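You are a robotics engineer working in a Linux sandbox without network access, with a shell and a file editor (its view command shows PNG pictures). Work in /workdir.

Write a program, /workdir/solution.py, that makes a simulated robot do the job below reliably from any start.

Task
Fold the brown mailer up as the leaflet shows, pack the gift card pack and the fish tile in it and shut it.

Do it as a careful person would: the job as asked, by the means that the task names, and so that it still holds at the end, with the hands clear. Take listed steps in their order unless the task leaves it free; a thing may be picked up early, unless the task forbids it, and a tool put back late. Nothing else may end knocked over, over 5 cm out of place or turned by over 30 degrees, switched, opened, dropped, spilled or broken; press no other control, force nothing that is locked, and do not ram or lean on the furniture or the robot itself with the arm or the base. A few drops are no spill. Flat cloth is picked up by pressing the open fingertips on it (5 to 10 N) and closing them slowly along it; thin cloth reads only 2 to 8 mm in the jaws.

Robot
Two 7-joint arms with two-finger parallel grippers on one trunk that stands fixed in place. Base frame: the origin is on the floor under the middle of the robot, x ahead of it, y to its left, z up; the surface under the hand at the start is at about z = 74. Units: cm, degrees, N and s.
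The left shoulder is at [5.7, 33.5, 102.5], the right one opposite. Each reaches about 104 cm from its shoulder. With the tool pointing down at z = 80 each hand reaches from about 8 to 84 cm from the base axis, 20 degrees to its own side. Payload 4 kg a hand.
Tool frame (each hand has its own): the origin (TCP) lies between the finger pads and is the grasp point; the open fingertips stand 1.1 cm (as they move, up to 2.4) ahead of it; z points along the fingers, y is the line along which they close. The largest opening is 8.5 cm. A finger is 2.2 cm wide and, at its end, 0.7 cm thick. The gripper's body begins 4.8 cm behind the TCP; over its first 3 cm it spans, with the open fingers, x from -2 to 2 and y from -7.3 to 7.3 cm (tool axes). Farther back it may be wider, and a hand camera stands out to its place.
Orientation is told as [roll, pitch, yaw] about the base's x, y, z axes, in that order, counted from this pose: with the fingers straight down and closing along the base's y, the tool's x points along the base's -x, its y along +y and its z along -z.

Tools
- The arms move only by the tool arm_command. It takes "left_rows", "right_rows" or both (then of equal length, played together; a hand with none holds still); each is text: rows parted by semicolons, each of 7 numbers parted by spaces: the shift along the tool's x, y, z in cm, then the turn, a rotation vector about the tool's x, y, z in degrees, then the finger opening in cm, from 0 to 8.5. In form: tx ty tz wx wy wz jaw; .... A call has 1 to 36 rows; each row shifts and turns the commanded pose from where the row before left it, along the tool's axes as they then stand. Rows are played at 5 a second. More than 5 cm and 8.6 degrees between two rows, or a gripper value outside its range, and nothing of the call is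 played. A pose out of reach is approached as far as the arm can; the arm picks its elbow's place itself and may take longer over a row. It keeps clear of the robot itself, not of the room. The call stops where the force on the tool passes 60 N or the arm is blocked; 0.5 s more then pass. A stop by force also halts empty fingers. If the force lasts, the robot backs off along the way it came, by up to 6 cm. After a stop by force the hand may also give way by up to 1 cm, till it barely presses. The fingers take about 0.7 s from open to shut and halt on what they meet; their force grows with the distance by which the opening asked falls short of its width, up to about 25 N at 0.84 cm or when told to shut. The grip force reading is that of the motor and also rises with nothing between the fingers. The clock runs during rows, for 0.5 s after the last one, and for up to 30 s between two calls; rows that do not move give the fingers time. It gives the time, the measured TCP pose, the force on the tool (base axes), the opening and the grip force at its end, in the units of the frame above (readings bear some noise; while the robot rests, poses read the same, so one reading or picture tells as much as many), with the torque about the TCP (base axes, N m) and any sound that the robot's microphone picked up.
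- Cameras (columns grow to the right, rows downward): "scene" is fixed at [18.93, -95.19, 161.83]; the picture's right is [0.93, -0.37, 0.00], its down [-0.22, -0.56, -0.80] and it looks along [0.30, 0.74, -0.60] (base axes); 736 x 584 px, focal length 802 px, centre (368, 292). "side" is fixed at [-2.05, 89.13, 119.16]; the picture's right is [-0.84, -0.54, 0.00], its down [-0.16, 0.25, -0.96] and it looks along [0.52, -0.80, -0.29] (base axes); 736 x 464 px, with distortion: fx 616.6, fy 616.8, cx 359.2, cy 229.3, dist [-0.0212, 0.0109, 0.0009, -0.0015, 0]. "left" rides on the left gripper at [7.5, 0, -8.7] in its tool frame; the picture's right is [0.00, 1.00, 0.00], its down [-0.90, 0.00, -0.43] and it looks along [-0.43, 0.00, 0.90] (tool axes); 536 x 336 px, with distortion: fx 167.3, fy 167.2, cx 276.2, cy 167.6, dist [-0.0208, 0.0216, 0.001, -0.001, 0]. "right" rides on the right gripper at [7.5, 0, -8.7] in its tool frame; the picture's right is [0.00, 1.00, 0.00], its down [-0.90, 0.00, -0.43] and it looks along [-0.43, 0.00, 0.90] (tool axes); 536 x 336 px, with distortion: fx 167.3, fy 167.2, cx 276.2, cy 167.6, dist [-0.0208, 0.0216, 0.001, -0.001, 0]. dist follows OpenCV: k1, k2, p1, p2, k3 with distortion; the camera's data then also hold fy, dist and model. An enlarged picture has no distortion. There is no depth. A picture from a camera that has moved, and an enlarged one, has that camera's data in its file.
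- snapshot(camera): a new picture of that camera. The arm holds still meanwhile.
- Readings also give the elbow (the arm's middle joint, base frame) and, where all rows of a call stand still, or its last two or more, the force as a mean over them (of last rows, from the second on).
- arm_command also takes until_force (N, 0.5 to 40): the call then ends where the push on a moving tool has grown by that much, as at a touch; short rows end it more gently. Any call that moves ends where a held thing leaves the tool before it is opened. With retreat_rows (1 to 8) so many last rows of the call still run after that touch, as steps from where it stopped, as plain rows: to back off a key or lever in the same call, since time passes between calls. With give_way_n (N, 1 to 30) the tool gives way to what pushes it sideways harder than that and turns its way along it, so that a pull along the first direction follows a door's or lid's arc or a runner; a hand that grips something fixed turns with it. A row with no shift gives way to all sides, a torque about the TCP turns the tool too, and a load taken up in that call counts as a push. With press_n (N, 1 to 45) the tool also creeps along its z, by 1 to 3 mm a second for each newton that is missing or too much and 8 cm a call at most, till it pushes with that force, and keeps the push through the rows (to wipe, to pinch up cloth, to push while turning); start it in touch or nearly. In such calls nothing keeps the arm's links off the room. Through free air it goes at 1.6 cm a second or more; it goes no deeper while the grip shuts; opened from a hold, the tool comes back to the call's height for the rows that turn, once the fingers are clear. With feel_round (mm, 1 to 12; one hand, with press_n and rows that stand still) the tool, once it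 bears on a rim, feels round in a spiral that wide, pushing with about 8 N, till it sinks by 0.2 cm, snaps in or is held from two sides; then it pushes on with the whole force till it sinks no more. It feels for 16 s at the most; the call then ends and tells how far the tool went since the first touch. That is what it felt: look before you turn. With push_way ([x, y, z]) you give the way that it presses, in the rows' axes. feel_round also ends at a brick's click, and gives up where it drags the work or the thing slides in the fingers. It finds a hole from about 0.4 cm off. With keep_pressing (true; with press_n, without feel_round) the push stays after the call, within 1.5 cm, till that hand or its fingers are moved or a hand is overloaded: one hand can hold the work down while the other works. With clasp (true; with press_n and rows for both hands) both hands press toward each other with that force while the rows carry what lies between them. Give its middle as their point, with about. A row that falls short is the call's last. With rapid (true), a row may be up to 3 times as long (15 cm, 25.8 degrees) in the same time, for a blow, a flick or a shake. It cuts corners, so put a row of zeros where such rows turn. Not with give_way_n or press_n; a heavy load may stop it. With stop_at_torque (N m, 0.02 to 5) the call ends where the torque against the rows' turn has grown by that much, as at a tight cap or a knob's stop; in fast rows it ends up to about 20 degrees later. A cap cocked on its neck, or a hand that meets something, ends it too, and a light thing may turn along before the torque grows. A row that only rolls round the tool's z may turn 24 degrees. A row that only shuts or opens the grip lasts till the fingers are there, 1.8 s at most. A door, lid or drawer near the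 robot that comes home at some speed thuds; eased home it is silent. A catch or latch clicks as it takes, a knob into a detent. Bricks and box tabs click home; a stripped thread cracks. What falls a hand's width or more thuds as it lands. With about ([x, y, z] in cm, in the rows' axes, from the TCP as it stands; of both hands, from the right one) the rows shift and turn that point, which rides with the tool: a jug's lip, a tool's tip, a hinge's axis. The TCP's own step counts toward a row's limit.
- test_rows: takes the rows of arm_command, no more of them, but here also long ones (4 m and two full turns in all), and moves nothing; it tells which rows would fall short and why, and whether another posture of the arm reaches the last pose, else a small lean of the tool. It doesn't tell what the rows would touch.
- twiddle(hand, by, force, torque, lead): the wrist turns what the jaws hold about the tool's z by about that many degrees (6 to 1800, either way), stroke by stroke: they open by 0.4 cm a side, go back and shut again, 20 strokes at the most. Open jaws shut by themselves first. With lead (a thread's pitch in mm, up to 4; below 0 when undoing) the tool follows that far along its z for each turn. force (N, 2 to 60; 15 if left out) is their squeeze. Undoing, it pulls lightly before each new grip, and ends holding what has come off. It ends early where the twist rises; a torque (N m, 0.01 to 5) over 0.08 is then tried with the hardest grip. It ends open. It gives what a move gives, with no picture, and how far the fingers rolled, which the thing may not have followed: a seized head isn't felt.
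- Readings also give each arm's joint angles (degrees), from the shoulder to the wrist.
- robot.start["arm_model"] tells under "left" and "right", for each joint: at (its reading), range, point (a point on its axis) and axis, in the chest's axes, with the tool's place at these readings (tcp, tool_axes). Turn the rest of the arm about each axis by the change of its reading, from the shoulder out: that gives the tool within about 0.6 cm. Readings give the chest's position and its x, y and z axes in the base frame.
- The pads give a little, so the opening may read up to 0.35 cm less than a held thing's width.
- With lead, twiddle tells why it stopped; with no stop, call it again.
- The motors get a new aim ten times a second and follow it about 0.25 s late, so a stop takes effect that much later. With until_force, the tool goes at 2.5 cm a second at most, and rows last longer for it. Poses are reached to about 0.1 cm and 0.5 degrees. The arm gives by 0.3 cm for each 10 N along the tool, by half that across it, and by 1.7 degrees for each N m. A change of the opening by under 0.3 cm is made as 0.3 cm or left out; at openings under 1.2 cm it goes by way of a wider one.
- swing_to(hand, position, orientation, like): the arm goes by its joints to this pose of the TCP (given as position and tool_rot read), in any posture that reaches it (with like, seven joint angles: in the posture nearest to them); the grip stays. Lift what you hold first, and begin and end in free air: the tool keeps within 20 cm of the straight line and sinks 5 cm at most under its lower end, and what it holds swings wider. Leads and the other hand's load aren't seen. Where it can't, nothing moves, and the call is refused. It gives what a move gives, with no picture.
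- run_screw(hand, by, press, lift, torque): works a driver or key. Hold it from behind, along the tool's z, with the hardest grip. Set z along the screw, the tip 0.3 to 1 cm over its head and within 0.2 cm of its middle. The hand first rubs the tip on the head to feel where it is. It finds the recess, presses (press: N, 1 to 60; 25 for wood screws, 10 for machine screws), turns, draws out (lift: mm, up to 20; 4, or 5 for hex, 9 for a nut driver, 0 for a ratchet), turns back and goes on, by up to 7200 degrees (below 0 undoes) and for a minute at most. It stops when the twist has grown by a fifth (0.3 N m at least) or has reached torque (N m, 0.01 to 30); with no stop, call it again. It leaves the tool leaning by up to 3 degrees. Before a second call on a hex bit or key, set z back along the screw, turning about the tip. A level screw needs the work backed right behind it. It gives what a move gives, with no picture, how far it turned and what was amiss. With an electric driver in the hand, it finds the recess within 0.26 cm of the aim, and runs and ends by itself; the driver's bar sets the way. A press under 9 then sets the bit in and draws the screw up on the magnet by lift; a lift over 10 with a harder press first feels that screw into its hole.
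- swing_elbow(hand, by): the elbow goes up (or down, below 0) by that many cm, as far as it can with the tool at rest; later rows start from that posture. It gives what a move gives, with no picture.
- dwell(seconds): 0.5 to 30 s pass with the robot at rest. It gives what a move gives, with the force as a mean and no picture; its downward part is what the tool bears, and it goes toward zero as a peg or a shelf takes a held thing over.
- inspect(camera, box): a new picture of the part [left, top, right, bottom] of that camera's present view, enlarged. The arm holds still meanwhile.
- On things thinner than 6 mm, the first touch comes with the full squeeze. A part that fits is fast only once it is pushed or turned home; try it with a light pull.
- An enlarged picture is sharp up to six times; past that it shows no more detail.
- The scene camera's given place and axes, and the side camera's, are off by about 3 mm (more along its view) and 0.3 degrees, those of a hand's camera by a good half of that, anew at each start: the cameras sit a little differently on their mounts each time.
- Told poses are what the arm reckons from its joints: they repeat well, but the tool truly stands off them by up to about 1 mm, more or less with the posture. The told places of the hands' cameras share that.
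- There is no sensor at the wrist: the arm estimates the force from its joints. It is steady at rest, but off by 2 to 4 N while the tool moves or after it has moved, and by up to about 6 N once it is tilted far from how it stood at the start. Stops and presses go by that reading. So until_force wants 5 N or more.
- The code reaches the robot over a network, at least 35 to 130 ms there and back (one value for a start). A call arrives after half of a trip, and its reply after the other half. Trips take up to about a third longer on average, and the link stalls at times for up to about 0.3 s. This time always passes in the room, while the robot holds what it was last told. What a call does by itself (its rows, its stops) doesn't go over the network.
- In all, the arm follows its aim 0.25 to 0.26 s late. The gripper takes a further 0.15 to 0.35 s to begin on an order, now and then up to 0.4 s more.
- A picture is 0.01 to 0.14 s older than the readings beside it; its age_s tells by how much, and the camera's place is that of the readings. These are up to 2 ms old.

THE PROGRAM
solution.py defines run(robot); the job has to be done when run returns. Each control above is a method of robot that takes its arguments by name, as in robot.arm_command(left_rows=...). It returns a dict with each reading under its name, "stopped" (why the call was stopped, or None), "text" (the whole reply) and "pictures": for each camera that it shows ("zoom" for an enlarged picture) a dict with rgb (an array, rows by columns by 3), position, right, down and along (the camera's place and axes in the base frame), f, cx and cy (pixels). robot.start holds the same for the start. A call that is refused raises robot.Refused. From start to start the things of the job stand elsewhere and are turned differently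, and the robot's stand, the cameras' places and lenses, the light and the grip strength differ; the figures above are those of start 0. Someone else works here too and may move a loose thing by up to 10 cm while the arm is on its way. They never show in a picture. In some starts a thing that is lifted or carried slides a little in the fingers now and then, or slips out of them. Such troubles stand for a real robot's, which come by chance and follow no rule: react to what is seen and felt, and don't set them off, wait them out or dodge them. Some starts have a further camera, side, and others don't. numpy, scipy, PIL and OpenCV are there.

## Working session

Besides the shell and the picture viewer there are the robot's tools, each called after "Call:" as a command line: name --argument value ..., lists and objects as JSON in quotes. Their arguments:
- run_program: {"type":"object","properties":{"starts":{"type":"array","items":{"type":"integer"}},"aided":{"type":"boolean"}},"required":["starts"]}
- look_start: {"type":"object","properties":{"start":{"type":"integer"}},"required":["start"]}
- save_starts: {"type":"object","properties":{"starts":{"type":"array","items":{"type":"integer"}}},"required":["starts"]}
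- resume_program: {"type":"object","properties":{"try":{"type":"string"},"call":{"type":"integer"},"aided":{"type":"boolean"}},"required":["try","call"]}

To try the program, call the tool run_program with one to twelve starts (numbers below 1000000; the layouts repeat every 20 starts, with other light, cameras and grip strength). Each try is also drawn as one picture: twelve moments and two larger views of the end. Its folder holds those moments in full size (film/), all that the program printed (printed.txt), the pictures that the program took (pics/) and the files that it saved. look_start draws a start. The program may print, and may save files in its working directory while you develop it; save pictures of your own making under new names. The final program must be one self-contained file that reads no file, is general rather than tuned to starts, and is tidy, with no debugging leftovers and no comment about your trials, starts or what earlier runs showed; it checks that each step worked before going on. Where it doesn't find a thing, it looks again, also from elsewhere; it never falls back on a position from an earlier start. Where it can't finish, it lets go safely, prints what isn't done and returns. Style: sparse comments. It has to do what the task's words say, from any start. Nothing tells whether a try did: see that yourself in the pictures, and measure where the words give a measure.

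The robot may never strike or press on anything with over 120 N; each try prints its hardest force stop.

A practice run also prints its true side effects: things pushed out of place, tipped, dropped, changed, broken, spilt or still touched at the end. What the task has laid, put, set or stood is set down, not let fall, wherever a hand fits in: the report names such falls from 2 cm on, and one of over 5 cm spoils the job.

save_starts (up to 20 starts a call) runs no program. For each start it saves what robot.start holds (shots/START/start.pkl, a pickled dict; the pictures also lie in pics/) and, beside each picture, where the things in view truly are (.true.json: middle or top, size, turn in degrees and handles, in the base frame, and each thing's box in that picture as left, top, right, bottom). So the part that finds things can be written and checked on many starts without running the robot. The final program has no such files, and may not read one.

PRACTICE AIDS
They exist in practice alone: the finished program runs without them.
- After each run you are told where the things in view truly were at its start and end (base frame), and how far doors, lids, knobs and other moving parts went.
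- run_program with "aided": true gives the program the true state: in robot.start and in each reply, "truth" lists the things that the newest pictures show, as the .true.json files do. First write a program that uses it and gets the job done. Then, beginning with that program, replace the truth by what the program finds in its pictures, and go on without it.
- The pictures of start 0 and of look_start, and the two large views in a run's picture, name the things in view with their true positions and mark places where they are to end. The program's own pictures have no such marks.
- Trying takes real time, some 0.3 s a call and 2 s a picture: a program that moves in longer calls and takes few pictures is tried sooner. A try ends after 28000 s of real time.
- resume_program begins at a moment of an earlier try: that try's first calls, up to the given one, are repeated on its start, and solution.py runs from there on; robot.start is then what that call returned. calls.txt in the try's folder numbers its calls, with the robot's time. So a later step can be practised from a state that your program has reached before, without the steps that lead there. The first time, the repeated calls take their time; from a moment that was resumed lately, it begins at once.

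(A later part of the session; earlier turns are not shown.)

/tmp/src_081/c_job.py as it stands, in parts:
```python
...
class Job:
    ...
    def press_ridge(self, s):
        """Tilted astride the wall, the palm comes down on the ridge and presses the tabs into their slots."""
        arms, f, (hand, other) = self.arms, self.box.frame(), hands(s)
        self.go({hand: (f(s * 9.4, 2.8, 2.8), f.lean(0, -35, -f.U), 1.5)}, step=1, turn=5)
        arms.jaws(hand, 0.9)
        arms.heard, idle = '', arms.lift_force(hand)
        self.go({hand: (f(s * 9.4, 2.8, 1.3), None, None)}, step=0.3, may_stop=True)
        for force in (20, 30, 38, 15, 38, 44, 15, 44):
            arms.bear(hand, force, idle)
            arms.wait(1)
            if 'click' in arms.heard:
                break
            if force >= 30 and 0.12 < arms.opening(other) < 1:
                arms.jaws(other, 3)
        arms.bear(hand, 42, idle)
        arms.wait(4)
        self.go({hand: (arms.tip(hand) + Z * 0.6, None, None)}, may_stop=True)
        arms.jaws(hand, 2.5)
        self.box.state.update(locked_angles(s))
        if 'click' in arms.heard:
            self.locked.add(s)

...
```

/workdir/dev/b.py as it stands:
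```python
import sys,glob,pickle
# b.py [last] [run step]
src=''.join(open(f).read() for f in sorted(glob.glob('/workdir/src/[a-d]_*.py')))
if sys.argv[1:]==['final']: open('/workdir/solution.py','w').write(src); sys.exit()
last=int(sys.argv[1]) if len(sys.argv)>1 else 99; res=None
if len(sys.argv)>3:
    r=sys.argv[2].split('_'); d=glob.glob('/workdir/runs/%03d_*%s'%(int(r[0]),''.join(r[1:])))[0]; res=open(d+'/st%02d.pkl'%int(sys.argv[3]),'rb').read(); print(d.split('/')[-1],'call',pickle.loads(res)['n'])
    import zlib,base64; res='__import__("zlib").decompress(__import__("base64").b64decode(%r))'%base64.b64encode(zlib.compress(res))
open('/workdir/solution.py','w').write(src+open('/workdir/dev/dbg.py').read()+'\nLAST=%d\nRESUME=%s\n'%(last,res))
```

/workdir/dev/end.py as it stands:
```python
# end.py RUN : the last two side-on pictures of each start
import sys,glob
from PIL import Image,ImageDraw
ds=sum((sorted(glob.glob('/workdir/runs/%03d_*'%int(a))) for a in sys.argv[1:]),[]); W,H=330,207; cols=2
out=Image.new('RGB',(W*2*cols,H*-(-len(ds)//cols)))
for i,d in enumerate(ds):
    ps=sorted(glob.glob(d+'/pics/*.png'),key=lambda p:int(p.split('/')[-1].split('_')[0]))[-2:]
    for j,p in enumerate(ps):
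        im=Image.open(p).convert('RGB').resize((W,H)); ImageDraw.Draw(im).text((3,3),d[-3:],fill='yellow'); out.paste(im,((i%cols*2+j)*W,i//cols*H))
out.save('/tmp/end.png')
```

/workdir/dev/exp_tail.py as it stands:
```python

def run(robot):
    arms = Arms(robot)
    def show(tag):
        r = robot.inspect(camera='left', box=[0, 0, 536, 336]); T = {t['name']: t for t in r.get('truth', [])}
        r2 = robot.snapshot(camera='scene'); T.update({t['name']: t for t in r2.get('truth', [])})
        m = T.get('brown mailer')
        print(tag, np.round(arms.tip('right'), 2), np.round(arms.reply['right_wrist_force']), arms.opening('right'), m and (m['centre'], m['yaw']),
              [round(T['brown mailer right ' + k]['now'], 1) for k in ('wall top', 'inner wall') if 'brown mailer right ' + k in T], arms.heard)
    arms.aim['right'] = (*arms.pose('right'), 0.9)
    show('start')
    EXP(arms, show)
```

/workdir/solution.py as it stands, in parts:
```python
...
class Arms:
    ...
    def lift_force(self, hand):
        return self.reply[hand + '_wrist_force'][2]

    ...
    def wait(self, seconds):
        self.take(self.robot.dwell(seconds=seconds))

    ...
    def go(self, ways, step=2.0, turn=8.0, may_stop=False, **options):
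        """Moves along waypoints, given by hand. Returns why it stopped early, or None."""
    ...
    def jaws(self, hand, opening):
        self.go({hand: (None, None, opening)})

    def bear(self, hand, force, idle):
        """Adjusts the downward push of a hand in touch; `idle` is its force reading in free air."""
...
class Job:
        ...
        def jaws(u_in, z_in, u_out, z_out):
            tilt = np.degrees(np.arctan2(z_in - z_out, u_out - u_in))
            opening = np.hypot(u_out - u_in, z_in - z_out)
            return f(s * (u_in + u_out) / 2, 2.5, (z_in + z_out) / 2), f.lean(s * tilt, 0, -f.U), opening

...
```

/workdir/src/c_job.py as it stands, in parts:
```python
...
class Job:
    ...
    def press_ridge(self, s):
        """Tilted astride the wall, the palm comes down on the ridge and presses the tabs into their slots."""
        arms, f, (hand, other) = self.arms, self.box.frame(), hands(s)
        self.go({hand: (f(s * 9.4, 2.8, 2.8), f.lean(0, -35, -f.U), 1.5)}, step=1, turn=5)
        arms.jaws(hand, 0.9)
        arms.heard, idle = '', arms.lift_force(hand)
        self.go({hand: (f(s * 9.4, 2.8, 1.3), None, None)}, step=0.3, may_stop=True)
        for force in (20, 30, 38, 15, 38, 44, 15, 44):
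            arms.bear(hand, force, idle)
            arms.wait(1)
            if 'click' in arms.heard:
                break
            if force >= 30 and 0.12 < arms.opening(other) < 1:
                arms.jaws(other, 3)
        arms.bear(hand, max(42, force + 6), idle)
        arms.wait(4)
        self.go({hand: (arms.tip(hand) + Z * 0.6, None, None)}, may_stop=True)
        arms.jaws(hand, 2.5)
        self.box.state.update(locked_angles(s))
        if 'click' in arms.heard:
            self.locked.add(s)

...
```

Call:
run_program --starts '[213,214,215,216,217,218,219]'

```text
start 213: the program ran to its end; ended at 810 s after 415 calls; force stops 0; side effects: none; picture: runs/086_start213/film.png
truly, at the start (base frame, cm): brown mailer middle [40.0, 10.9, 74.1], turned -76.0 degrees; gift card pack middle [63.9, -4.4, 74.8], turned 128.0 degrees; brown mailer inside top [40.4, 11.0, 74.3], turned -76.0 degrees; fish tile middle [49.1, 33.0, 74.8], turned -159.0 degrees; brown mailer left lid wing middle [55.2, 26.0, 74.1], turned to 0.0 degrees (shut 90.0, open 0.0); brown mailer left back ear middle [45.8, 25.0, 74.1], turned to 0.0 degrees (shut 90.0, open 0.0); brown mailer right inner wall middle [44.8, -8.1, 74.1], turned to 0.0 degrees (shut 90.0, open 0.0); brown mailer right wall top middle [44.0, -4.9, 74.1], turned to 0.0 degrees (shut 90.0, open 0.0); brown mailer right back ear middle [51.8, 1.2, 74.1], turned to 0.0 degrees (shut 90.0, open 0.0); brown mailer right outer wall middle [43.2, -1.6, 74.1], turned to 0.0 degrees (shut 90.0, open 0.0); brown mailer left inner wall middle [35.2, 29.9, 74.1], turned to 0.0 degrees (shut 90.0, open 0.0); brown mailer left wall top middle [36.1, 26.7, 74.1], turned to 0.0 degrees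 (shut 90.0, open 0.0); brown mailer right lid wing middle [60.5, 4.7, 74.1], turned to 0.0 degrees (shut 90.0, open 0.0); brown mailer left outer wall middle [36.9, 23.4, 74.1], turned to 0.0 degrees (shut 90.0, open 0.0); brown mailer lid middle [57.7, 15.3, 74.1], turned to -0.0 degrees (shut 90.0, open 0.0); brown mailer back wall middle [49.0, 13.1, 74.1], turned to -0.0 degrees (shut 90.0, open 0.0)
truly, at the end (base frame, cm): brown mailer middle [40.8, -0.4, 74.1], turned -92.0 degrees; gift card pack middle [40.9, -4.1, 75.1], turned 88.0 degrees; brown mailer inside top [41.2, -0.4, 74.3], turned -92.0 degrees; fish tile middle [41.1, 3.4, 75.1], turned 87.0 degrees; brown mailer left wall top middle [41.1, 9.2, 80.3], turned to 87.5 degrees (shut 90.0, open 0.0); brown mailer right wall top middle [40.5, -9.9, 80.2], turned to 90.6 degrees (shut 90.0, open 0.0); brown mailer left lid wing middle [41.1, 8.2, 77.8], turned to 94.7 degrees (shut 90.0, open 0.0); brown mailer left outer wall middle [41.1, 9.5, 77.2], turned to 89.6 degrees (shut 90.0, open 0.0); brown mailer right back ear middle [43.8, -10.0, 77.0], turned to 89.6 degrees (shut 90.0, open 0.0); brown mailer right outer wall middle [40.5, -10.2, 77.2], turned to 89.6 degrees (shut 90.0, open 0.0); brown mailer right lid wing middle [40.5, -8.8, 77.8], turned to 96.0 degrees (shut 90.0, open 0.0); brown mailer left back ear middle [44.5, 9.0, 77.0], turned to 89.6 degrees (shut 90.0, open 0.0); brown mailer left inner wall middle [41.1, 8.8, 77.3], turned to 91.8 degrees (shut 90.0, open 0.0); brown mailer right inner wall middle [40.5, -9.5, 77.2], turned to 88.7 degrees (shut 90.0, open 0.0); brown mailer left front ear middle [37.7, 9.3, 77.1], turned to 89.5 degrees (shut 90.0, open 0.0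); brown mailer right front ear middle [37.0, -9.7, 77.1], turned to 89.5 degrees (shut 90.0, open 0.0)
truly, parts that move: brown mailer left lid wing turns from 90 (shut) to 0 (open) degrees: 0 at the start, 0 to 161.8 on the way, 94.7 at the end; brown mailer left back ear turns from 90 (shut) to 0 (open) degrees: 0 at the start, -28.5 to 142.5 on the way, 89.6 at the end; brown mailer right inner wall turns from 90 (shut) to 0 (open) degrees: 0 at the start, 0 to 130.8 on the way, 88.7 at the end; brown mailer right wall top turns from 90 (shut) to 0 (open) degrees: 0 at the start, -3 to 91.8 on the way, 90.6 at the end; brown mailer right back ear turns from 90 (shut) to 0 (open) degrees: 0 at the start, -28.5 to 143.2 on the way, 89.6 at the end; brown mailer right outer wall turns from 90 (shut) to 0 (open) degrees: 0 at the start, -0.1 to 90.5 on the way, 89.6 at the end; brown mailer left inner wall turns from 90 (shut) to 0 (open) degrees: 0 at the start, 0 to 134.2 on the way, 91.8 at the end; brown mailer left wall top turns from 90 (shut) to 0 (open) degrees: 0 at the start, -3.3 to 90 on the way, 87.5 at the end
setting the gift card pack aside: the gift card pack is not in the fingers
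The mailer is folded, packed and shut.

start 214: the program ran to its end; ended at 777 s after 385 calls; force stops 0; side effects: none; picture: runs/086_start214/film.png
truly, at the start (base frame, cm): brown mailer middle [46.7, 20.0, 74.1], turned -123.0 degrees; gift card pack middle [62.3, -13.3, 74.8], turned 169.0 degrees; brown mailer inside top [47.1, 19.8, 74.3], turned -123.0 degrees; fish tile middle [56.5, 46.3, 74.8], turned 113.0 degrees; brown mailer right inner wall middle [35.9, 3.7, 74.1], turned to 0.0 degrees (shut 90.0, open 0.0); brown mailer right wall top middle [37.7, 6.4, 74.1], turned to 0.0 degrees (shut 90.0, open 0.0); brown mailer right outer wall middle [39.6, 9.3, 74.1], turned to 0.0 degrees (shut 90.0, open 0.0); brown mailer right back ear middle [47.5, 4.8, 74.1], turned to 0.0 degrees (shut 90.0, open 0.0); brown mailer left inner wall middle [57.5, 36.4, 74.1], turned to 0.0 degrees (shut 90.0, open 0.0); brown mailer left front ear middle [45.9, 35.2, 74.1], turned to -0.0 degrees (shut 90.0, open 0.0); brown mailer left wall top middle [55.7, 33.6, 74.1], turned to 0.0 degrees (shut 90.0, open 0.0); brown mailer right front ear middle [32.4, 14.8, 74.1], turned to -0.0 degrees (shut 90.0, open 0.0); brown mailer left outer wall middle [53.8, 30.8, 74.1], turned to 0.0 degrees (shut 90.0, open 0.0); brown mailer right lid wing middle [56.0, 0.8, 74.1], turned to 0.0 degrees (shut 90.0, open 0.0); brown mailer back wall middle [54.4, 15.0, 74.1], turned to -0.0 degrees (shut 90.0, open 0.0); brown mailer front wall middle [39.1, 25.1, 74.1], turned to 0.0 degrees (shut 90.0, open 0.0)
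truly, at the end (base frame, cm): brown mailer middle [40.9, 0.4, 74.1], turned -93.0 degrees; gift card pack middle [40.3, -3.0, 75.1], turned -92.0 degrees; brown mailer inside top [41.3, 0.4, 74.3], turned -93.0 degrees; fish tile middle [41.2, 4.6, 75.1], turned 87.0 degrees; brown mailer right wall top middle [40.4, -9.1, 80.2], turned to 91.8 degrees (shut 90.0, open 0.0); brown mailer left wall top middle [41.3, 9.9, 80.2], turned to 92.1 degrees (shut 90.0, open 0.0); brown mailer right back ear middle [43.8, -9.3, 77.0], turned to 89.6 degrees (shut 90.0, open 0.0); brown mailer right lid wing middle [40.5, -8.1, 77.8], turned to 95.3 degrees (shut 90.0, open 0.0); brown mailer right outer wall middle [40.4, -9.5, 77.2], turned to 89.6 degrees (shut 90.0, open 0.0); brown mailer right inner wall middle [40.5, -8.8, 77.2], turned to 87.5 degrees (shut 90.0, open 0.0); brown mailer left lid wing middle [41.3, 8.9, 77.8], turned to 93.2 degrees (shut 90.0, open 0.0); brown mailer left outer wall middle [41.3, 10.2, 77.2], turned to 89.6 degrees (shut 90.0, open 0.0); brown mailer left back ear middle [44.7, 9.7, 77.0], turned to 89.6 degrees (shut 90.0, open 0.0); brown mailer left inner wall middle [41.3, 9.5, 77.2], turned to 87.3 degrees (shut 90.0, open 0.0); brown mailer right front ear middle [37.0, -9.0, 77.1], turned to 89.5 degrees (shut 90.0, open 0.0); brown mailer left front ear middle [37.9, 10.0, 77.1], turned to 89.5 degrees (shut 90.0, open 0.0)
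truly, parts that move: brown mailer right inner wall turns from 90 (shut) to 0 (open) degrees: 0 at the start, 0 to 124.9 on the way, 87.5 at the end; brown mailer right wall top turns from 90 (shut) to 0 (open) degrees: 0 at the start, -2.8 to 93.5 on the way, 91.8 at the end; brown mailer right outer wall turns from 90 (shut) to 0 (open) degrees: 0 at the start, -0.1 to 91.3 on the way, 89.6 at the end; brown mailer right back ear turns from 90 (shut) to 0 (open) degrees: 0 at the start, -42.6 to 147.9 on the way, 89.6 at the end; brown mailer left inner wall turns from 90 (shut) to 0 (open) degrees: 0 at the start, 0 to 133.3 on the way, 87.3 at the end; brown mailer left front ear turns from 90 (shut) to 0 (open) degrees: -0 at the start, -19.4 to 147.6 on the way, 89.5 at the end; brown mailer left wall top turns from 90 (shut) to 0 (open) degrees: 0 at the start, -3.2 to 94.4 on the way, 92.1 at the end; brown mailer right front ear turns from 90 (shut) to 0 (open) degrees: -0 at the start, -19.4 to 149.5 on the way, 89.5 at the end
The mailer is folded, packed and shut.

start 215: the program ran to its end; ended at 774 s after 386 calls; force stops 0; side effects: none; picture: runs/086_start215/film.png
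truly, at the start (base frame, cm): brown mailer middle [32.7, 4.7, 74.1], turned -118.0 degrees; gift card pack middle [61.1, -25.3, 74.8], turned -162.0 degrees; brown mailer inside top [33.1, 4.5, 74.3], turned -118.0 degrees; fish tile middle [53.5, 29.4, 74.8], turned -87.0 degrees; brown mailer left inner wall middle [42.0, 22.0, 74.1], turned to 0.0 degrees (shut 90.0, open 0.0); brown mailer left wall top middle [40.4, 19.1, 74.1], turned to 0.0 degrees (shut 90.0, open 0.0); brown mailer left back ear middle [46.5, 11.2, 74.1], turned to 0.0 degrees (shut 90.0, open 0.0); brown mailer left outer wall middle [38.8, 16.1, 74.1], turned to 0.0 degrees (shut 90.0, open 0.0); brown mailer right lid wing middle [43.8, -13.6, 74.1], turned to 0.0 degrees (shut 90.0, open 0.0); brown mailer left lid wing middle [54.1, 5.7, 74.1], turned to 0.0 degrees (shut 90.0, open 0.0); brown mailer left front ear middle [30.5, 19.8, 74.1], turned to -0.0 degrees (shut 90.0, open 0.0); brown mailer tuck flap middle [56.5, -8.0, 74.1], turned to -0.0 degrees (shut 90.0, open 0.0); brown mailer right back ear middle [35.0, -10.4, 74.1], turned to 0.0 degrees (shut 90.0, open 0.0); brown mailer back wall middle [40.9, 0.4, 74.1], turned to -0.0 degrees (shut 90.0, open 0.0); brown mailer lid middle [48.8, -3.9, 74.1], turned to -0.0 degrees (shut 90.0, open 0.0); brown mailer front wall middle [24.6, 9.0, 74.1], turned to 0.0 degrees (shut 90.0, open 0.0)
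truly, at the end (base frame, cm): brown mailer middle [40.6, 0.1, 74.1], turned -98.0 degrees; gift card pack middle [39.9, -3.3, 75.1], turned -98.0 degrees; brown mailer inside top [41.0, 0.1, 74.3], turned -98.0 degrees; fish tile middle [41.5, 4.1, 75.1], turned -100.0 degrees; brown mailer left wall top middle [42.0, 9.6, 80.3], turned to 89.6 degrees (shut 90.0, open 0.0); brown mailer right wall top middle [39.3, -9.3, 80.3], turned to 89.3 degrees (shut 90.0, open 0.0); brown mailer right back ear middle [42.6, -9.7, 77.0], turned to 89.6 degrees (shut 90.0, open 0.0); brown mailer left lid wing middle [41.8, 8.6, 77.8], turned to 93.2 degrees (shut 90.0, open 0.0); brown mailer left outer wall middle [42.0, 9.9, 77.2], turned to 89.5 degrees (shut 90.0, open 0.0); brown mailer left inner wall middle [41.9, 9.2, 77.3], turned to 89.8 degrees (shut 90.0, open 0.0); brown mailer right lid wing middle [39.4, -8.2, 77.8], turned to 96.7 degrees (shut 90.0, open 0.0); brown mailer right outer wall middle [39.2, -9.6, 77.2], turned to 89.5 degrees (shut 90.0, open 0.0); brown mailer left back ear middle [45.3, 9.1, 77.0], turned to 89.6 degrees (shut 90.0, open 0.0); brown mailer right inner wall middle [39.3, -8.9, 77.3], turned to 90.0 degrees (shut 90.0, open 0.0); brown mailer left front ear middle [38.6, 10.1, 77.1], turned to 89.5 degrees (shut 90.0, open 0.0); brown mailer right front ear middle [35.9, -8.8, 77.1], turned to 89.5 degrees (shut 90.0, open 0.0)
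truly, parts that move: brown mailer left inner wall turns from 90 (shut) to 0 (open) degrees: 0 at the start, 0 to 132.7 on the way, 89.8 at the end; brown mailer left wall top turns from 90 (shut) to 0 (open) degrees: 0 at the start, -5 to 92.1 on the way, 89.6 at the end; brown mailer left back ear turns from 90 (shut) to 0 (open) degrees: 0 at the start, -40.9 to 143 on the way, 89.6 at the end; brown mailer left outer wall turns from 90 (shut) to 0 (open) degrees: 0 at the start, -0.1 to 90.6 on the way, 89.5 at the end; brown mailer right lid wing turns from 90 (shut) to 0 (open) degrees: 0 at the start, 0 to 165.4 on the way, 96.7 at the end; brown mailer left lid wing turns from 90 (shut) to 0 (open) degrees: 0 at the start, 0 to 159.8 on the way, 93.2 at the end; brown mailer left front ear turns from 90 (shut) to 0 (open) degrees: -0 at the start, -18.9 to 150.1 on the way, 89.5 at the end; brown mailer tuck flap turns from 90 (shut) to 0 (open) degrees: -0 at the start, -0 to 115.5 on the way, 88.6 at the end
The mailer is folded, packed and shut.

start 216: the program ran to its end; ended at 729 s after 366 calls; force stops 0; side effects: none; picture: runs/086_start216/film.png
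truly, at the start (base frame, cm): brown mailer middle [46.9, -1.2, 74.1], turned -82.0 degrees; gift card pack middle [61.4, -31.4, 74.8], turned -83.0 degrees; brown mailer inside top [47.3, -1.2, 74.3], turned -82.0 degrees; fish tile middle [58.8, 24.5, 74.8], turned -2.0 degrees; brown mailer right inner wall middle [49.7, -20.6, 74.1], turned to 0.0 degrees (shut 90.0, open 0.0); brown mailer right wall top middle [49.2, -17.3, 74.1], turned to 0.0 degrees (shut 90.0, open 0.0); brown mailer right outer wall middle [48.7, -14.0, 74.1], turned to 0.0 degrees (shut 90.0, open 0.0); brown mailer right back ear middle [57.6, -12.0, 74.1], turned to 0.0 degrees (shut 90.0, open 0.0); brown mailer right front ear middle [39.7, -14.6, 74.1], turned to -0.0 degrees (shut 90.0, open 0.0); brown mailer left inner wall middle [44.1, 18.2, 74.1], turned to 0.0 degrees (shut 90.0, open 0.0); brown mailer left wall top middle [44.6, 14.9, 74.1], turned to 0.0 degrees (shut 90.0, open 0.0); brown mailer left back ear middle [54.1, 12.2, 74.1], turned to 0.0 degrees (shut 90.0, open 0.0); brown mailer left outer wall middle [45.1, 11.5, 74.1], turned to 0.0 degrees (shut 90.0, open 0.0); brown mailer left lid wing middle [63.5, 12.2, 74.1], turned to 0.0 degrees (shut 90.0, open 0.0); brown mailer right lid wing middle [66.6, -9.5, 74.1], turned to 0.0 degrees (shut 90.0, open 0.0); brown mailer left front ear middle [36.2, 9.6, 74.1], turned to -0.0 degrees (shut 90.0, open 0.0)
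truly, at the end (base frame, cm): brown mailer middle [39.8, 0.2, 74.1], turned -96.0 degrees; gift card pack middle [39.3, -3.5, 75.1], turned -97.0 degrees; brown mailer inside top [40.2, 0.1, 74.3], turned -96.0 degrees; fish tile middle [40.1, 4.0, 75.1], turned -98.0 degrees; brown mailer left wall top middle [40.8, 9.6, 80.3], turned to 90.0 degrees (shut 90.0, open 0.0); brown mailer right wall top middle [38.7, -9.3, 80.2], turned to 92.7 degrees (shut 90.0, open 0.0); brown mailer left lid wing middle [40.7, 8.7, 77.8], turned to 93.5 degrees (shut 90.0, open 0.0); brown mailer left outer wall middle [40.9, 10.0, 77.2], turned to 89.5 degrees (shut 90.0, open 0.0); brown mailer right back ear middle [42.1, -9.7, 77.0], turned to 89.6 degrees (shut 90.0, open 0.0); brown mailer left inner wall middle [40.8, 9.3, 77.2], turned to 89.3 degrees (shut 90.0, open 0.0); brown mailer left back ear middle [44.2, 9.3, 77.0], turned to 89.6 degrees (shut 90.0, open 0.0); brown mailer right lid wing middle [38.8, -8.2, 77.8], turned to 96.0 degrees (shut 90.0, open 0.0); brown mailer right outer wall middle [38.7, -9.6, 77.2], turned to 89.6 degrees (shut 90.0, open 0.0); brown mailer right inner wall middle [38.8, -8.9, 77.2], turned to 86.7 degrees (shut 90.0, open 0.0); brown mailer left front ear middle [37.4, 10.0, 77.1], turned to 89.5 degrees (shut 90.0, open 0.0); brown mailer right front ear middle [35.3, -8.9, 77.1], turned to 89.5 degrees (shut 90.0, open 0.0)
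truly, parts that move: brown mailer right inner wall turns from 90 (shut) to 0 (open) degrees: 0 at the start, 0 to 124.3 on the way, 86.7 at the end; brown mailer right wall top turns from 90 (shut) to 0 (open) degrees: 0 at the start, -3.1 to 94.1 on the way, 92.7 at the end; brown mailer right outer wall turns from 90 (shut) to 0 (open) degrees: 0 at the start, -0.1 to 90.5 on the way, 89.6 at the end; brown mailer right back ear turns from 90 (shut) to 0 (open) degrees: 0 at the start, -27.9 to 143.6 on the way, 89.6 at the end; brown mailer right front ear turns from 90 (shut) to 0 (open) degrees: -0 at the start, -18.3 to 147.7 on the way, 89.5 at the end; brown mailer left inner wall turns from 90 (shut) to 0 (open) degrees: 0 at the start, 0 to 130.5 on the way, 89.3 at the end; brown mailer left wall top turns from 90 (shut) to 0 (open) degrees: 0 at the start, -3.4 to 92.3 on the way, 90 at the end; brown mailer left back ear turns from 90 (shut) to 0 (open) degrees: 0 at the start, -27.9 to 143.2 on the way, 89.6 at the end
The mailer is folded, packed and shut.

start 217: the program ran to its end; ended at 809 s after 421 calls; force stops 0; side effects: none; picture: runs/086_start217/film.png
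truly, at the start (base frame, cm): brown mailer middle [39.3, -6.2, 74.1], turned -71.0 degrees; gift card pack middle [58.8, -28.6, 74.8], turned -33.0 degrees; brown mailer inside top [39.7, -6.0, 74.3], turned -71.0 degrees; fish tile middle [60.6, 26.2, 74.8], turned -172.0 degrees; brown mailer left lid wing middle [53.3, 10.1, 74.1], turned to 0.0 degrees (shut 90.0, open 0.0); brown mailer left back ear middle [44.1, 8.3, 74.1], turned to 0.0 degrees (shut 90.0, open 0.0); brown mailer right inner wall middle [45.6, -24.8, 74.1], turned to 0.0 degrees (shut 90.0, open 0.0); brown mailer right wall top middle [44.5, -21.6, 74.1], turned to 0.0 degrees (shut 90.0, open 0.0); brown mailer right outer wall middle [43.4, -18.4, 74.1], turned to 0.0 degrees (shut 90.0, open 0.0); brown mailer left inner wall middle [33.1, 12.4, 74.1], turned to 0.0 degrees (shut 90.0, open 0.0); brown mailer left wall top middle [34.2, 9.3, 74.1], turned to 0.0 degrees (shut 90.0, open 0.0); brown mailer lid middle [56.6, -0.4, 74.1], turned to -0.0 degrees (shut 90.0, open 0.0); brown mailer right back ear middle [51.8, -14.9, 74.1], turned to 0.0 degrees (shut 90.0, open 0.0); brown mailer left outer wall middle [35.2, 6.1, 74.1], turned to 0.0 degrees (shut 90.0, open 0.0); brown mailer right front ear middle [34.6, -20.6, 74.1], turned to -0.0 degrees (shut 90.0, open 0.0); brown mailer tuck flap middle [64.9, 2.4, 74.1], turned to -0.0 degrees (shut 90.0, open 0.0)
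truly, at the end (base frame, cm): brown mailer middle [40.6, -0.4, 74.1], turned -92.0 degrees; gift card pack middle [40.8, -4.1, 75.1], turned 88.0 degrees; brown mailer inside top [41.0, -0.4, 74.3], turned -92.0 degrees; fish tile middle [40.9, 3.6, 75.1], turned 87.0 degrees; brown mailer right wall top middle [40.3, -9.9, 80.2], turned to 91.4 degrees (shut 90.0, open 0.0); brown mailer left wall top middle [40.9, 9.1, 80.3], turned to 89.0 degrees (shut 90.0, open 0.0); brown mailer right lid wing middle [40.3, -8.9, 77.8], turned to 95.4 degrees (shut 90.0, open 0.0); brown mailer right back ear middle [43.6, -10.0, 77.0], turned to 89.6 degrees (shut 90.0, open 0.0); brown mailer right outer wall middle [40.3, -10.2, 77.2], turned to 89.6 degrees (shut 90.0, open 0.0); brown mailer left lid wing middle [40.9, 8.1, 77.8], turned to 95.2 degrees (shut 90.0, open 0.0); brown mailer left outer wall middle [40.9, 9.5, 77.2], turned to 89.5 degrees (shut 90.0, open 0.0); brown mailer right inner wall middle [40.3, -9.5, 77.2], turned to 88.0 degrees (shut 90.0, open 0.0); brown mailer left back ear middle [44.2, 9.0, 77.0], turned to 89.6 degrees (shut 90.0, open 0.0); brown mailer left inner wall middle [40.9, 8.7, 77.3], turned to 90.3 degrees (shut 90.0, open 0.0); brown mailer left front ear middle [37.5, 9.2, 77.1], turned to 89.5 degrees (shut 90.0, open 0.0); brown mailer right front ear middle [36.8, -9.8, 77.1], turned to 89.5 degrees (shut 90.0, open 0.0)
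truly, parts that move: brown mailer left lid wing turns from 90 (shut) to 0 (open) degrees: 0 at the start, 0 to 162.8 on the way, 95.2 at the end; brown mailer left back ear turns from 90 (shut) to 0 (open) degrees: 0 at the start, -28 to 145 on the way, 89.6 at the end; brown mailer right inner wall turns from 90 (shut) to 0 (open) degrees: 0 at the start, 0 to 131.5 on the way, 88 at the end; brown mailer right wall top turns from 90 (shut) to 0 (open) degrees: 0 at the start, -2.9 to 91.9 on the way, 91.4 at the end; brown mailer right outer wall turns from 90 (shut) to 0 (open) degrees: 0 at the start, -0.1 to 90.6 on the way, 89.6 at the end; brown mailer left inner wall turns from 90 (shut) to 0 (open) degrees: 0 at the start, 0 to 134.2 on the way, 90.3 at the end; brown mailer left wall top turns from 90 (shut) to 0 (open) degrees: 0 at the start, -3.4 to 92.7 on the way, 89 at the end; brown mailer lid turns from 90 (shut) to 0 (open) degrees: -0 at the start, -49.6 to 90.5 on the way, 90.5 at the end
The mailer is folded, packed and shut.

start 218: the program ran to its end; ended at 733 s after 368 calls; force stops 0; side effects: none; picture: runs/086_start218/film.png
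truly, at the start (base frame, cm): brown mailer middle [56.5, -11.7, 74.1], turned 2.0 degrees; gift card pack middle [60.4, -35.2, 74.8], turned -9.0 degrees; brown mailer inside top [56.5, -11.3, 74.3], turned 2.0 degrees; fish tile middle [69.3, 25.2, 74.8], turned -136.0 degrees; brown mailer tuck flap middle [55.6, 15.2, 74.1], turned to -0.0 degrees (shut 90.0, open 0.0); brown mailer left front ear middle [44.5, -21.2, 74.1], turned to -0.0 degrees (shut 90.0, open 0.0); brown mailer lid middle [55.9, 6.5, 74.1], turned to -0.0 degrees (shut 90.0, open 0.0); brown mailer left lid wing middle [44.9, 6.2, 74.1], turned to 0.0 degrees (shut 90.0, open 0.0); brown mailer front wall middle [56.8, -20.9, 74.1], turned to 0.0 degrees (shut 90.0, open 0.0); brown mailer left outer wall middle [43.6, -12.2, 74.1], turned to 0.0 degrees (shut 90.0, open 0.0); brown mailer right lid wing middle [66.8, 7.0, 74.1], turned to 0.0 degrees (shut 90.0, open 0.0); brown mailer left wall top middle [40.2, -12.3, 74.1], turned to 0.0 degrees (shut 90.0, open 0.0); brown mailer left inner wall middle [36.9, -12.4, 74.1], turned to 0.0 degrees (shut 90.0, open 0.0); brown mailer back wall middle [56.2, -2.5, 74.1], turned to -0.0 degrees (shut 90.0, open 0.0); brown mailer left back ear middle [43.9, -3.1, 74.1], turned to 0.0 degrees (shut 90.0, open 0.0); brown mailer right front ear middle [69.0, -20.4, 74.1], turned to -0.0 degrees (shut 90.0, open 0.0)
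truly, at the end (base frame, cm): brown mailer middle [40.6, -0.5, 74.1], turned -92.0 degrees; gift card pack middle [40.6, -4.2, 75.1], turned 89.0 degrees; brown mailer inside top [41.0, -0.5, 74.3], turned -92.0 degrees; fish tile middle [40.6, 3.4, 75.1], turned 88.0 degrees; brown mailer left wall top middle [40.9, 9.0, 80.2], turned to 91.6 degrees (shut 90.0, open 0.0); brown mailer right wall top middle [40.3, -10.0, 80.2], turned to 93.0 degrees (shut 90.0, open 0.0); brown mailer left lid wing middle [40.9, 8.0, 77.8], turned to 93.8 degrees (shut 90.0, open 0.0); brown mailer left outer wall middle [40.9, 9.3, 77.2], turned to 89.6 degrees (shut 90.0, open 0.0); brown mailer right back ear middle [43.6, -10.1, 77.0], turned to 89.6 degrees (shut 90.0, open 0.0); brown mailer left back ear middle [44.3, 8.9, 77.0], turned to 89.6 degrees (shut 90.0, open 0.0); brown mailer right outer wall middle [40.3, -10.3, 77.2], turned to 89.6 degrees (shut 90.0, open 0.0); brown mailer right lid wing middle [40.3, -9.0, 77.8], turned to 95.3 degrees (shut 90.0, open 0.0); brown mailer left inner wall middle [40.9, 8.6, 77.2], turned to 87.8 degrees (shut 90.0, open 0.0); brown mailer right inner wall middle [40.3, -9.6, 77.2], turned to 86.3 degrees (shut 90.0, open 0.0); brown mailer left front ear middle [37.5, 9.1, 77.1], turned to 89.5 degrees (shut 90.0, open 0.0); brown mailer right front ear middle [36.9, -9.9, 77.1], turned to 89.5 degrees (shut 90.0, open 0.0)
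truly, parts that move: brown mailer tuck flap turns from 90 (shut) to 0 (open) degrees: -0 at the start, -0 to 116.7 on the way, 88.6 at the end; brown mailer left front ear turns from 90 (shut) to 0 (open) degrees: -0 at the start, -19.5 to 149 on the way, 89.5 at the end; brown mailer lid turns from 90 (shut) to 0 (open) degrees: -0 at the start, -48.8 to 91 on the way, 91 at the end; brown mailer left lid wing turns from 90 (shut) to 0 (open) degrees: 0 at the start, 0 to 160.6 on the way, 93.8 at the end; brown mailer front wall turns from 90 (shut) to 0 (open) degrees: 0 at the start, 0 to 145 on the way, 89.2 at the end; brown mailer left outer wall turns from 90 (shut) to 0 (open) degrees: 0 at the start, -0.1 to 90.5 on the way, 89.6 at the end; brown mailer right lid wing turns from 90 (shut) to 0 (open) degrees: 0 at the start, 0 to 163.4 on the way, 95.3 at the end; brown mailer left wall top turns from 90 (shut) to 0 (open) degrees: 0 at the start, -3.2 to 94 on the way, 91.6 at the end
The mailer is folded, packed and shut.

start 219: the program ran to its end; ended at 896 s after 469 calls; force stops 0; side effects: none; picture: runs/086_start219/film.png
truly, at the start (base frame, cm): brown mailer middle [42.6, 3.6, 74.1], turned -90.0 degrees; gift card pack middle [72.9, -19.6, 74.8], turned 13.0 degrees; brown mailer inside top [43.0, 3.6, 74.3], turned -90.0 degrees; fish tile middle [68.4, 24.0, 74.8], turned 93.0 degrees; brown mailer right back ear middle [51.7, -8.6, 74.1], turned to 0.0 degrees (shut 90.0, open 0.0); brown mailer right wall top middle [42.6, -12.6, 74.1], turned to 0.0 degrees (shut 90.0, open 0.0); brown mailer right lid wing middle [61.0, -7.4, 74.1], turned to 0.0 degrees (shut 90.0, open 0.0); brown mailer right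 inner wall middle [42.5, -16.0, 74.1], turned to 0.0 degrees (shut 90.0, open 0.0); brown mailer right outer wall middle [42.6, -9.3, 74.1], turned to 0.0 degrees (shut 90.0, open 0.0); brown mailer left back ear middle [51.8, 15.8, 74.1], turned to 0.0 degrees (shut 90.0, open 0.0); brown mailer left wall top middle [42.7, 19.9, 74.1], turned to 0.0 degrees (shut 90.0, open 0.0); brown mailer left inner wall middle [42.7, 23.3, 74.1], turned to 0.0 degrees (shut 90.0, open 0.0); brown mailer left outer wall middle [42.7, 16.5, 74.1], turned to 0.0 degrees (shut 90.0, open 0.0); brown mailer back wall middle [51.9, 3.6, 74.1], turned to -0.0 degrees (shut 90.0, open 0.0); brown mailer left lid wing middle [61.1, 14.5, 74.1], turned to 0.0 degrees (shut 90.0, open 0.0); brown mailer lid middle [60.9, 3.5, 74.1], turned to -0.0 degrees (shut 90.0, open 0.0)
truly, at the end (base frame, cm): brown mailer middle [39.8, 0.5, 74.1], turned -91.0 degrees; gift card pack middle [39.8, -2.8, 75.1], turned 88.0 degrees; brown mailer inside top [40.2, 0.5, 74.3], turned -91.0 degrees; fish tile middle [40.0, 4.6, 75.1], turned 88.0 degrees; brown mailer right wall top middle [39.6, -9.0, 80.3], turned to 84.0 degrees (shut 90.0, open 0.0); brown mailer left wall top middle [40.0, 10.0, 80.3], turned to 90.4 degrees (shut 90.0, open 0.0); brown mailer right back ear middle [42.9, -9.1, 77.0], turned to 89.6 degrees (shut 90.0, open 0.0); brown mailer right lid wing middle [39.6, -7.9, 77.8], turned to 96.9 degrees (shut 90.0, open 0.0); brown mailer right outer wall middle [39.6, -9.4, 77.2], turned to 89.6 degrees (shut 90.0, open 0.0); brown mailer left lid wing middle [40.0, 9.1, 77.8], turned to 91.9 degrees (shut 90.0, open 0.0); brown mailer left outer wall middle [40.1, 10.3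, 77.2], turned to 89.5 degrees (shut 90.0, open 0.0); brown mailer right inner wall middle [39.6, -8.6, 77.3], turned to 95.3 degrees (shut 90.0, open 0.0); brown mailer left back ear middle [43.4, 9.9, 77.0], turned to 89.6 degrees (shut 90.0, open 0.0); brown mailer left inner wall middle [40.0, 9.6, 77.2], turned to 89.0 degrees (shut 90.0, open 0.0); brown mailer right front ear middle [36.1, -8.9, 77.1], turned to 89.5 degrees (shut 90.0, open 0.0); brown mailer left front ear middle [36.6, 10.1, 77.1], turned to 89.5 degrees (shut 90.0, open 0.0)
truly, parts that move: brown mailer right back ear turns from 90 (shut) to 0 (open) degrees: 0 at the start, -31.1 to 148.7 on the way, 89.6 at the end; brown mailer right wall top turns from 90 (shut) to 0 (open) degrees: 0 at the start, -2.8 to 85.5 on the way, 84 at the end; brown mailer right lid wing turns from 90 (shut) to 0 (open) degrees: 0 at the start, 0 to 165.7 on the way, 96.9 at the end; brown mailer right inner wall turns from 90 (shut) to 0 (open) degrees: 0 at the start, 0 to 128.7 on the way, 95.3 at the end; brown mailer right outer wall turns from 90 (shut) to 0 (open) degrees: 0 at the start, -0.1 to 91.8 on the way, 89.6 at the end; brown mailer left back ear turns from 90 (shut) to 0 (open) degrees: 0 at the start, -31.1 to 137.8 on the way, 89.6 at the end; brown mailer left wall top turns from 90 (shut) to 0 (open) degrees: 0 at the start, -2 to 93.1 on the way, 90.4 at the end; brown mailer left inner wall turns from 90 (shut) to 0 (open) degrees: 0 at the start, 0 to 134.3 on the way, 89 at the end
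The mailer is folded, packed and shut.
```

```bash
cd /workdir && python3 dev/end.py 86; awk '$1>=165&&$1<=310{printf "%s:%.1f%s ",$1,$2-p,substr($4,1,1)} {p=$2}' runs/086_start219/calls.txt | tr ' ' '\n' | grep -E ":(4\.[5-9]d|.*i)$" | tr '\n' ' '
```

```text
203:4.6d 210:0.2i 211:0.1i 214:0.1i 215:0.2i 221:0.1i 222:0.2i 224:0.1i 225:0.1i 286:4.6d 293:0.1i 294:0.1i 296:0.2i 297:0.1i 
```

View /tmp/end.png

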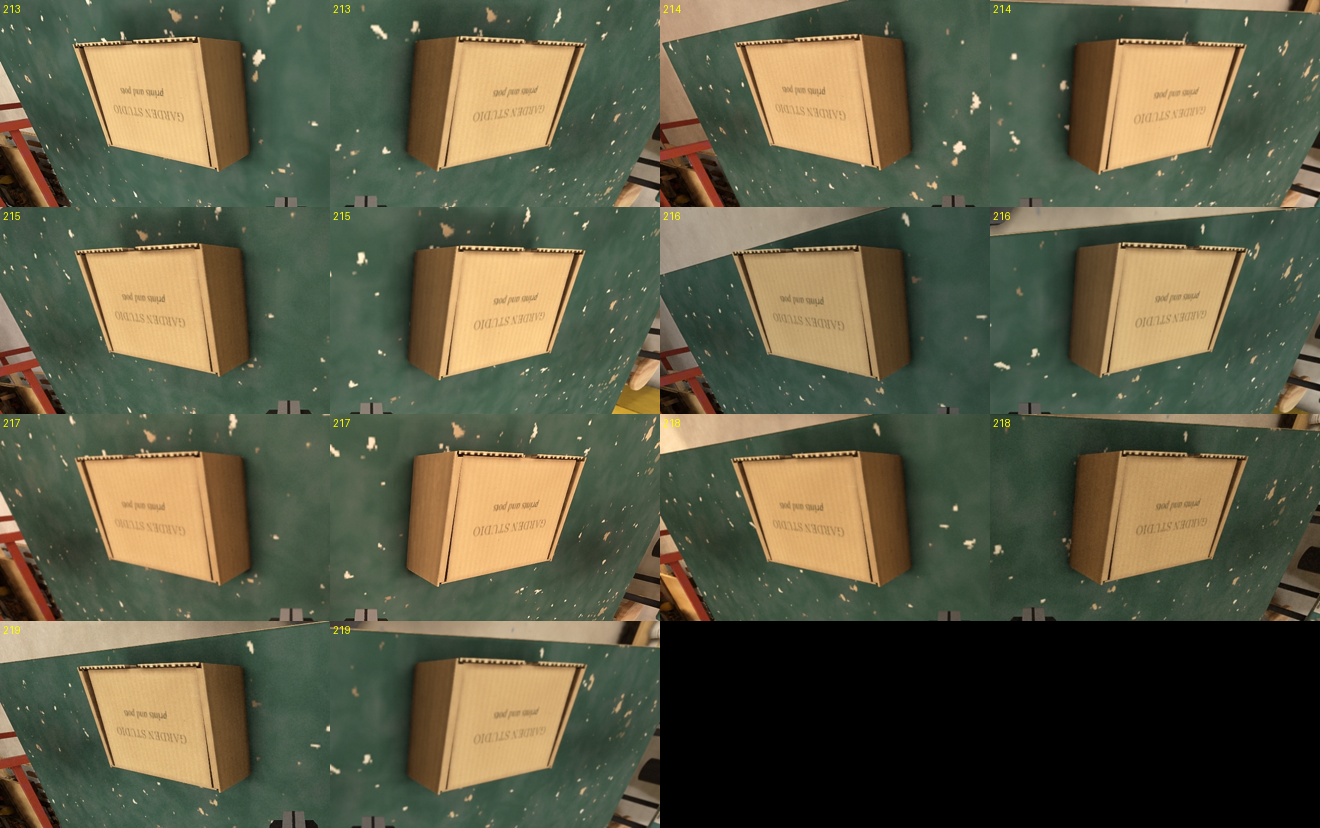

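```bash
cd /workdir && awk '$1>=250&&$1<=290{printf "%s:%.1f%s ",$1,$2-p,substr($4,1,1)} {p=$2}' runs/086_start219/calls.txt; cat src/[a-c]_*.py dev/exp_tail.py > solution.py; cat >> solution.py <<'E'
def EXP(arms, show):
    tip = arms.tip('right')
    arms.jaws('right', 2.5); show('open')
    arms.go({'right': (tip + Z * 1.0, None, 2.5)}, may_stop=True); show('up')
    idle = arms.lift_force('right')
    arms.jaws('right', 1.5)
    arms.go({'right': (tip + Z * 0.2, None, None)}, step=0.3, may_stop=True); show('touch')
    arms.bear('right', 25, idle); show('25')
    arms.bear('right', 42, idle); arms.wait(3); show('42')
    arms.go({'right': (arms.tip('right') + Z * 0.6, None, None)}, may_stop=True); show('up')
E
```

```text
250:1.4a 251:1.6d 252:1.2a 253:1.0a 254:1.5a 255:1.0a 256:1.4a 257:1.0a 258:1.7d 259:0.8a 260:1.6d 261:1.7a 262:1.0a 263:1.5a 264:1.0a 265:1.4a 266:1.7d 267:1.0a 268:1.4a 269:1.0a 270:1.3a 271:1.0a 272:1.7d 273:0.8a 274:1.6d 275:1.5a 276:1.1a 277:1.2a 278:1.0a 279:1.4a 280:1.6d 281:1.0a 282:1.2a 283:1.1a 284:1.0a 285:1.6a 286:4.6d 287:1.2a 288:1.2a 289:3.4a 290:0.8a 
```

Call:
resume_program --try "086_start219" --call 286 --aided true

```text
start 219: the program ran to its end; ended at 561 s after 26 calls; force stops 2, the hardest at 64 N; side effects: mailer left back ear is still touched; picture: runs/087_start219/film.png
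truly, at the start (base frame, cm): brown mailer middle [42.6, 3.6, 74.1], turned -90.0 degrees; gift card pack middle [72.9, -19.6, 74.8], turned 13.0 degrees; brown mailer inside top [43.0, 3.6, 74.3], turned -90.0 degrees; fish tile middle [68.4, 24.0, 74.8], turned 93.0 degrees; brown mailer right back ear middle [51.7, -8.6, 74.1], turned to 0.0 degrees (shut 90.0, open 0.0); brown mailer right wall top middle [42.6, -12.6, 74.1], turned to 0.0 degrees (shut 90.0, open 0.0); brown mailer right lid wing middle [61.0, -7.4, 74.1], turned to 0.0 degrees (shut 90.0, open 0.0); brown mailer right inner wall middle [42.5, -16.0, 74.1], turned to 0.0 degrees (shut 90.0, open 0.0); brown mailer right outer wall middle [42.6, -9.3, 74.1], turned to 0.0 degrees (shut 90.0, open 0.0); brown mailer left back ear middle [51.8, 15.8, 74.1], turned to 0.0 degrees (shut 90.0, open 0.0); brown mailer left wall top middle [42.7, 19.9, 74.1], turned to 0.0 degrees (shut 90.0, open 0.0); brown mailer left inner wall middle [42.7, 23.3, 74.1], turned to 0.0 degrees (shut 90.0, open 0.0); brown mailer left outer wall middle [42.7, 16.5, 74.1], turned to 0.0 degrees (shut 90.0, open 0.0); brown mailer back wall middle [51.9, 3.6, 74.1], turned to -0.0 degrees (shut 90.0, open 0.0); brown mailer left lid wing middle [61.1, 14.5, 74.1], turned to 0.0 degrees (shut 90.0, open 0.0); brown mailer lid middle [60.9, 3.5, 74.1], turned to -0.0 degrees (shut 90.0, open 0.0)
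truly, at the end (base frame, cm): brown mailer middle [43.3, 1.2, 74.1], turned -88.0 degrees; gift card pack middle [72.9, -19.6, 74.8], turned 13.0 degrees; brown mailer inside top [43.7, 1.2, 74.3], turned -88.0 degrees; fish tile middle [70.1, 28.4, 74.8], turned 120.0 degrees; brown mailer right inner wall middle [43.7, -7.9, 77.3], turned to 89.7 degrees (shut 90.0, open 0.0); brown mailer right outer wall middle [43.7, -8.6, 77.2], turned to 89.5 degrees (shut 90.0, open 0.0); brown mailer right back ear middle [47.1, -8.1, 77.0], turned to 89.5 degrees (shut 90.0, open 0.0); brown mailer left back ear middle [46.3, 11.0, 77.0], turned to 87.2 degrees (shut 90.0, open 0.0); brown mailer right wall top middle [43.7, -8.3, 80.3], turned to 89.6 degrees (shut 90.0, open 0.0); brown mailer right front ear middle [40.2, -8.4, 77.2], turned to 89.5 degrees (shut 90.0, open 0.0); brown mailer left front ear middle [39.4, 10.7, 77.2], turned to 86.2 degrees (shut 90.0, open 0.0); brown mailer left outer wall middle [42.8, 14.1, 74.2], turned to 0.1 degrees (shut 90.0, open 0.0); brown mailer left wall top middle [42.6, 17.5, 74.2], turned to 0.9 degrees (shut 90.0, open 0.0); brown mailer back wall middle [49.4, 1.5, 77.2], turned to 90.9 degrees (shut 90.0, open 0.0); brown mailer left lid wing middle [51.2, 12.5, 85.9], turned to 0.3 degrees (shut 90.0, open 0.0); brown mailer front wall middle [37.1, 1.0, 77.2], turned to 88.0 degrees (shut 90.0, open 0.0)
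truly, parts that move: brown mailer right back ear turns from 90 (shut) to 0 (open) degrees: 0 at the start, -31.1 to 148.7 on the way, 89.5 at the end; brown mailer right wall top turns from 90 (shut) to 0 (open) degrees: 0 at the start, -2.8 to 91.7 on the way, 89.6 at the end; brown mailer right lid wing turns from 90 (shut) to 0 (open) degrees: 0 at the start, 0 to 0.3 on the way, 0.2 at the end; brown mailer right inner wall turns from 90 (shut) to 0 (open) degrees: 0 at the start, 0 to 128.7 on the way, 89.7 at the end; brown mailer right outer wall turns from 90 (shut) to 0 (open) degrees: 0 at the start, -0.1 to 91.8 on the way, 89.5 at the end; brown mailer left back ear turns from 90 (shut) to 0 (open) degrees: 0 at the start, -31.1 to 137.8 on the way, 87.2 at the end; brown mailer left wall top turns from 90 (shut) to 0 (open) degrees: 0 at the start, 0 to 1.1 on the way, 0.9 at the end; brown mailer left inner wall turns from 90 (shut) to 0 (open) degrees: 0 at the start, 0 to 1.1 on the way, 1 at the end
start [45.53 -8.68 74.71] [-9. -6. 49.] 1.15 ([43.0, 0.7, 74.2], -88.0) [85.5, 94.9] 
open [45.52 -8.52 74.64] [-9. -6. 47.] 2.65 ([43.1, 0.8, 74.1], -89.0) [91.7, 88.7] 
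up [45.53 -8.52 74.67] [-4. -2. 26.] 2.65 ([43.1, 0.8, 74.1], -89.0) [91.7, 88.7] 
touch [45.59 -8.37 74.66] [-6. -6. 42.] 1.67 ([43.1, 0.8, 74.1], -89.0) [90.6, 88.7] 
25 [45.6  -8.35 74.66] [-8. -7. 50.] 1.73 ([43.1, 0.8, 74.1], -89.0) [90.6, 88.7] 
42 [45.92 -8.03 74.77] [-3. -2.  8.] 1.48 ([43.3, 1.2, 74.1], -88.0) [89.6, 89.7] 
up [45.92 -8.03 75.17] [-0. -1. -1.] 1.48 ([43.3, 1.2, 74.1], -88.0) [89.6, 89.7]
```

```bash
cd /workdir && cp solution.py /tmp/exp1.py; cp /tmp/final_v2.py solution.py
```

```text
(no output)
```

```bash
cd /workdir && python3 - <<'E'
p='src/c_job.py'; s=open(p).read()
a="""        arms.bear(hand, max(42, force + 6), idle)
        arms.wait(4)
"""
b="""        arms.bear(hand, 42, idle)
        arms.wait(2)
        if 'click' in arms.heard:
            # With the tabs home, the pinch would only keep the ridge from settling.
            self.go({hand: (None, None, 2.5)}, may_stop=True)
        arms.wait(2)
"""
assert s.count(a)==1; open(p,'w').write(s.replace(a,b))
E
python3 dev/b.py final; cp solution.py /tmp/final_v3.py; diff /tmp/final_v1.py solution.py
```

```text
1155c1155,1159
<         arms.wait(4)
---
>         arms.wait(2)
>         if 'click' in arms.heard:
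>             # With the tabs home, the pinch would only keep the ridge from settling.
>             self.go({hand: (None, None, 2.5)}, may_stop=True)
>         arms.wait(2)
```

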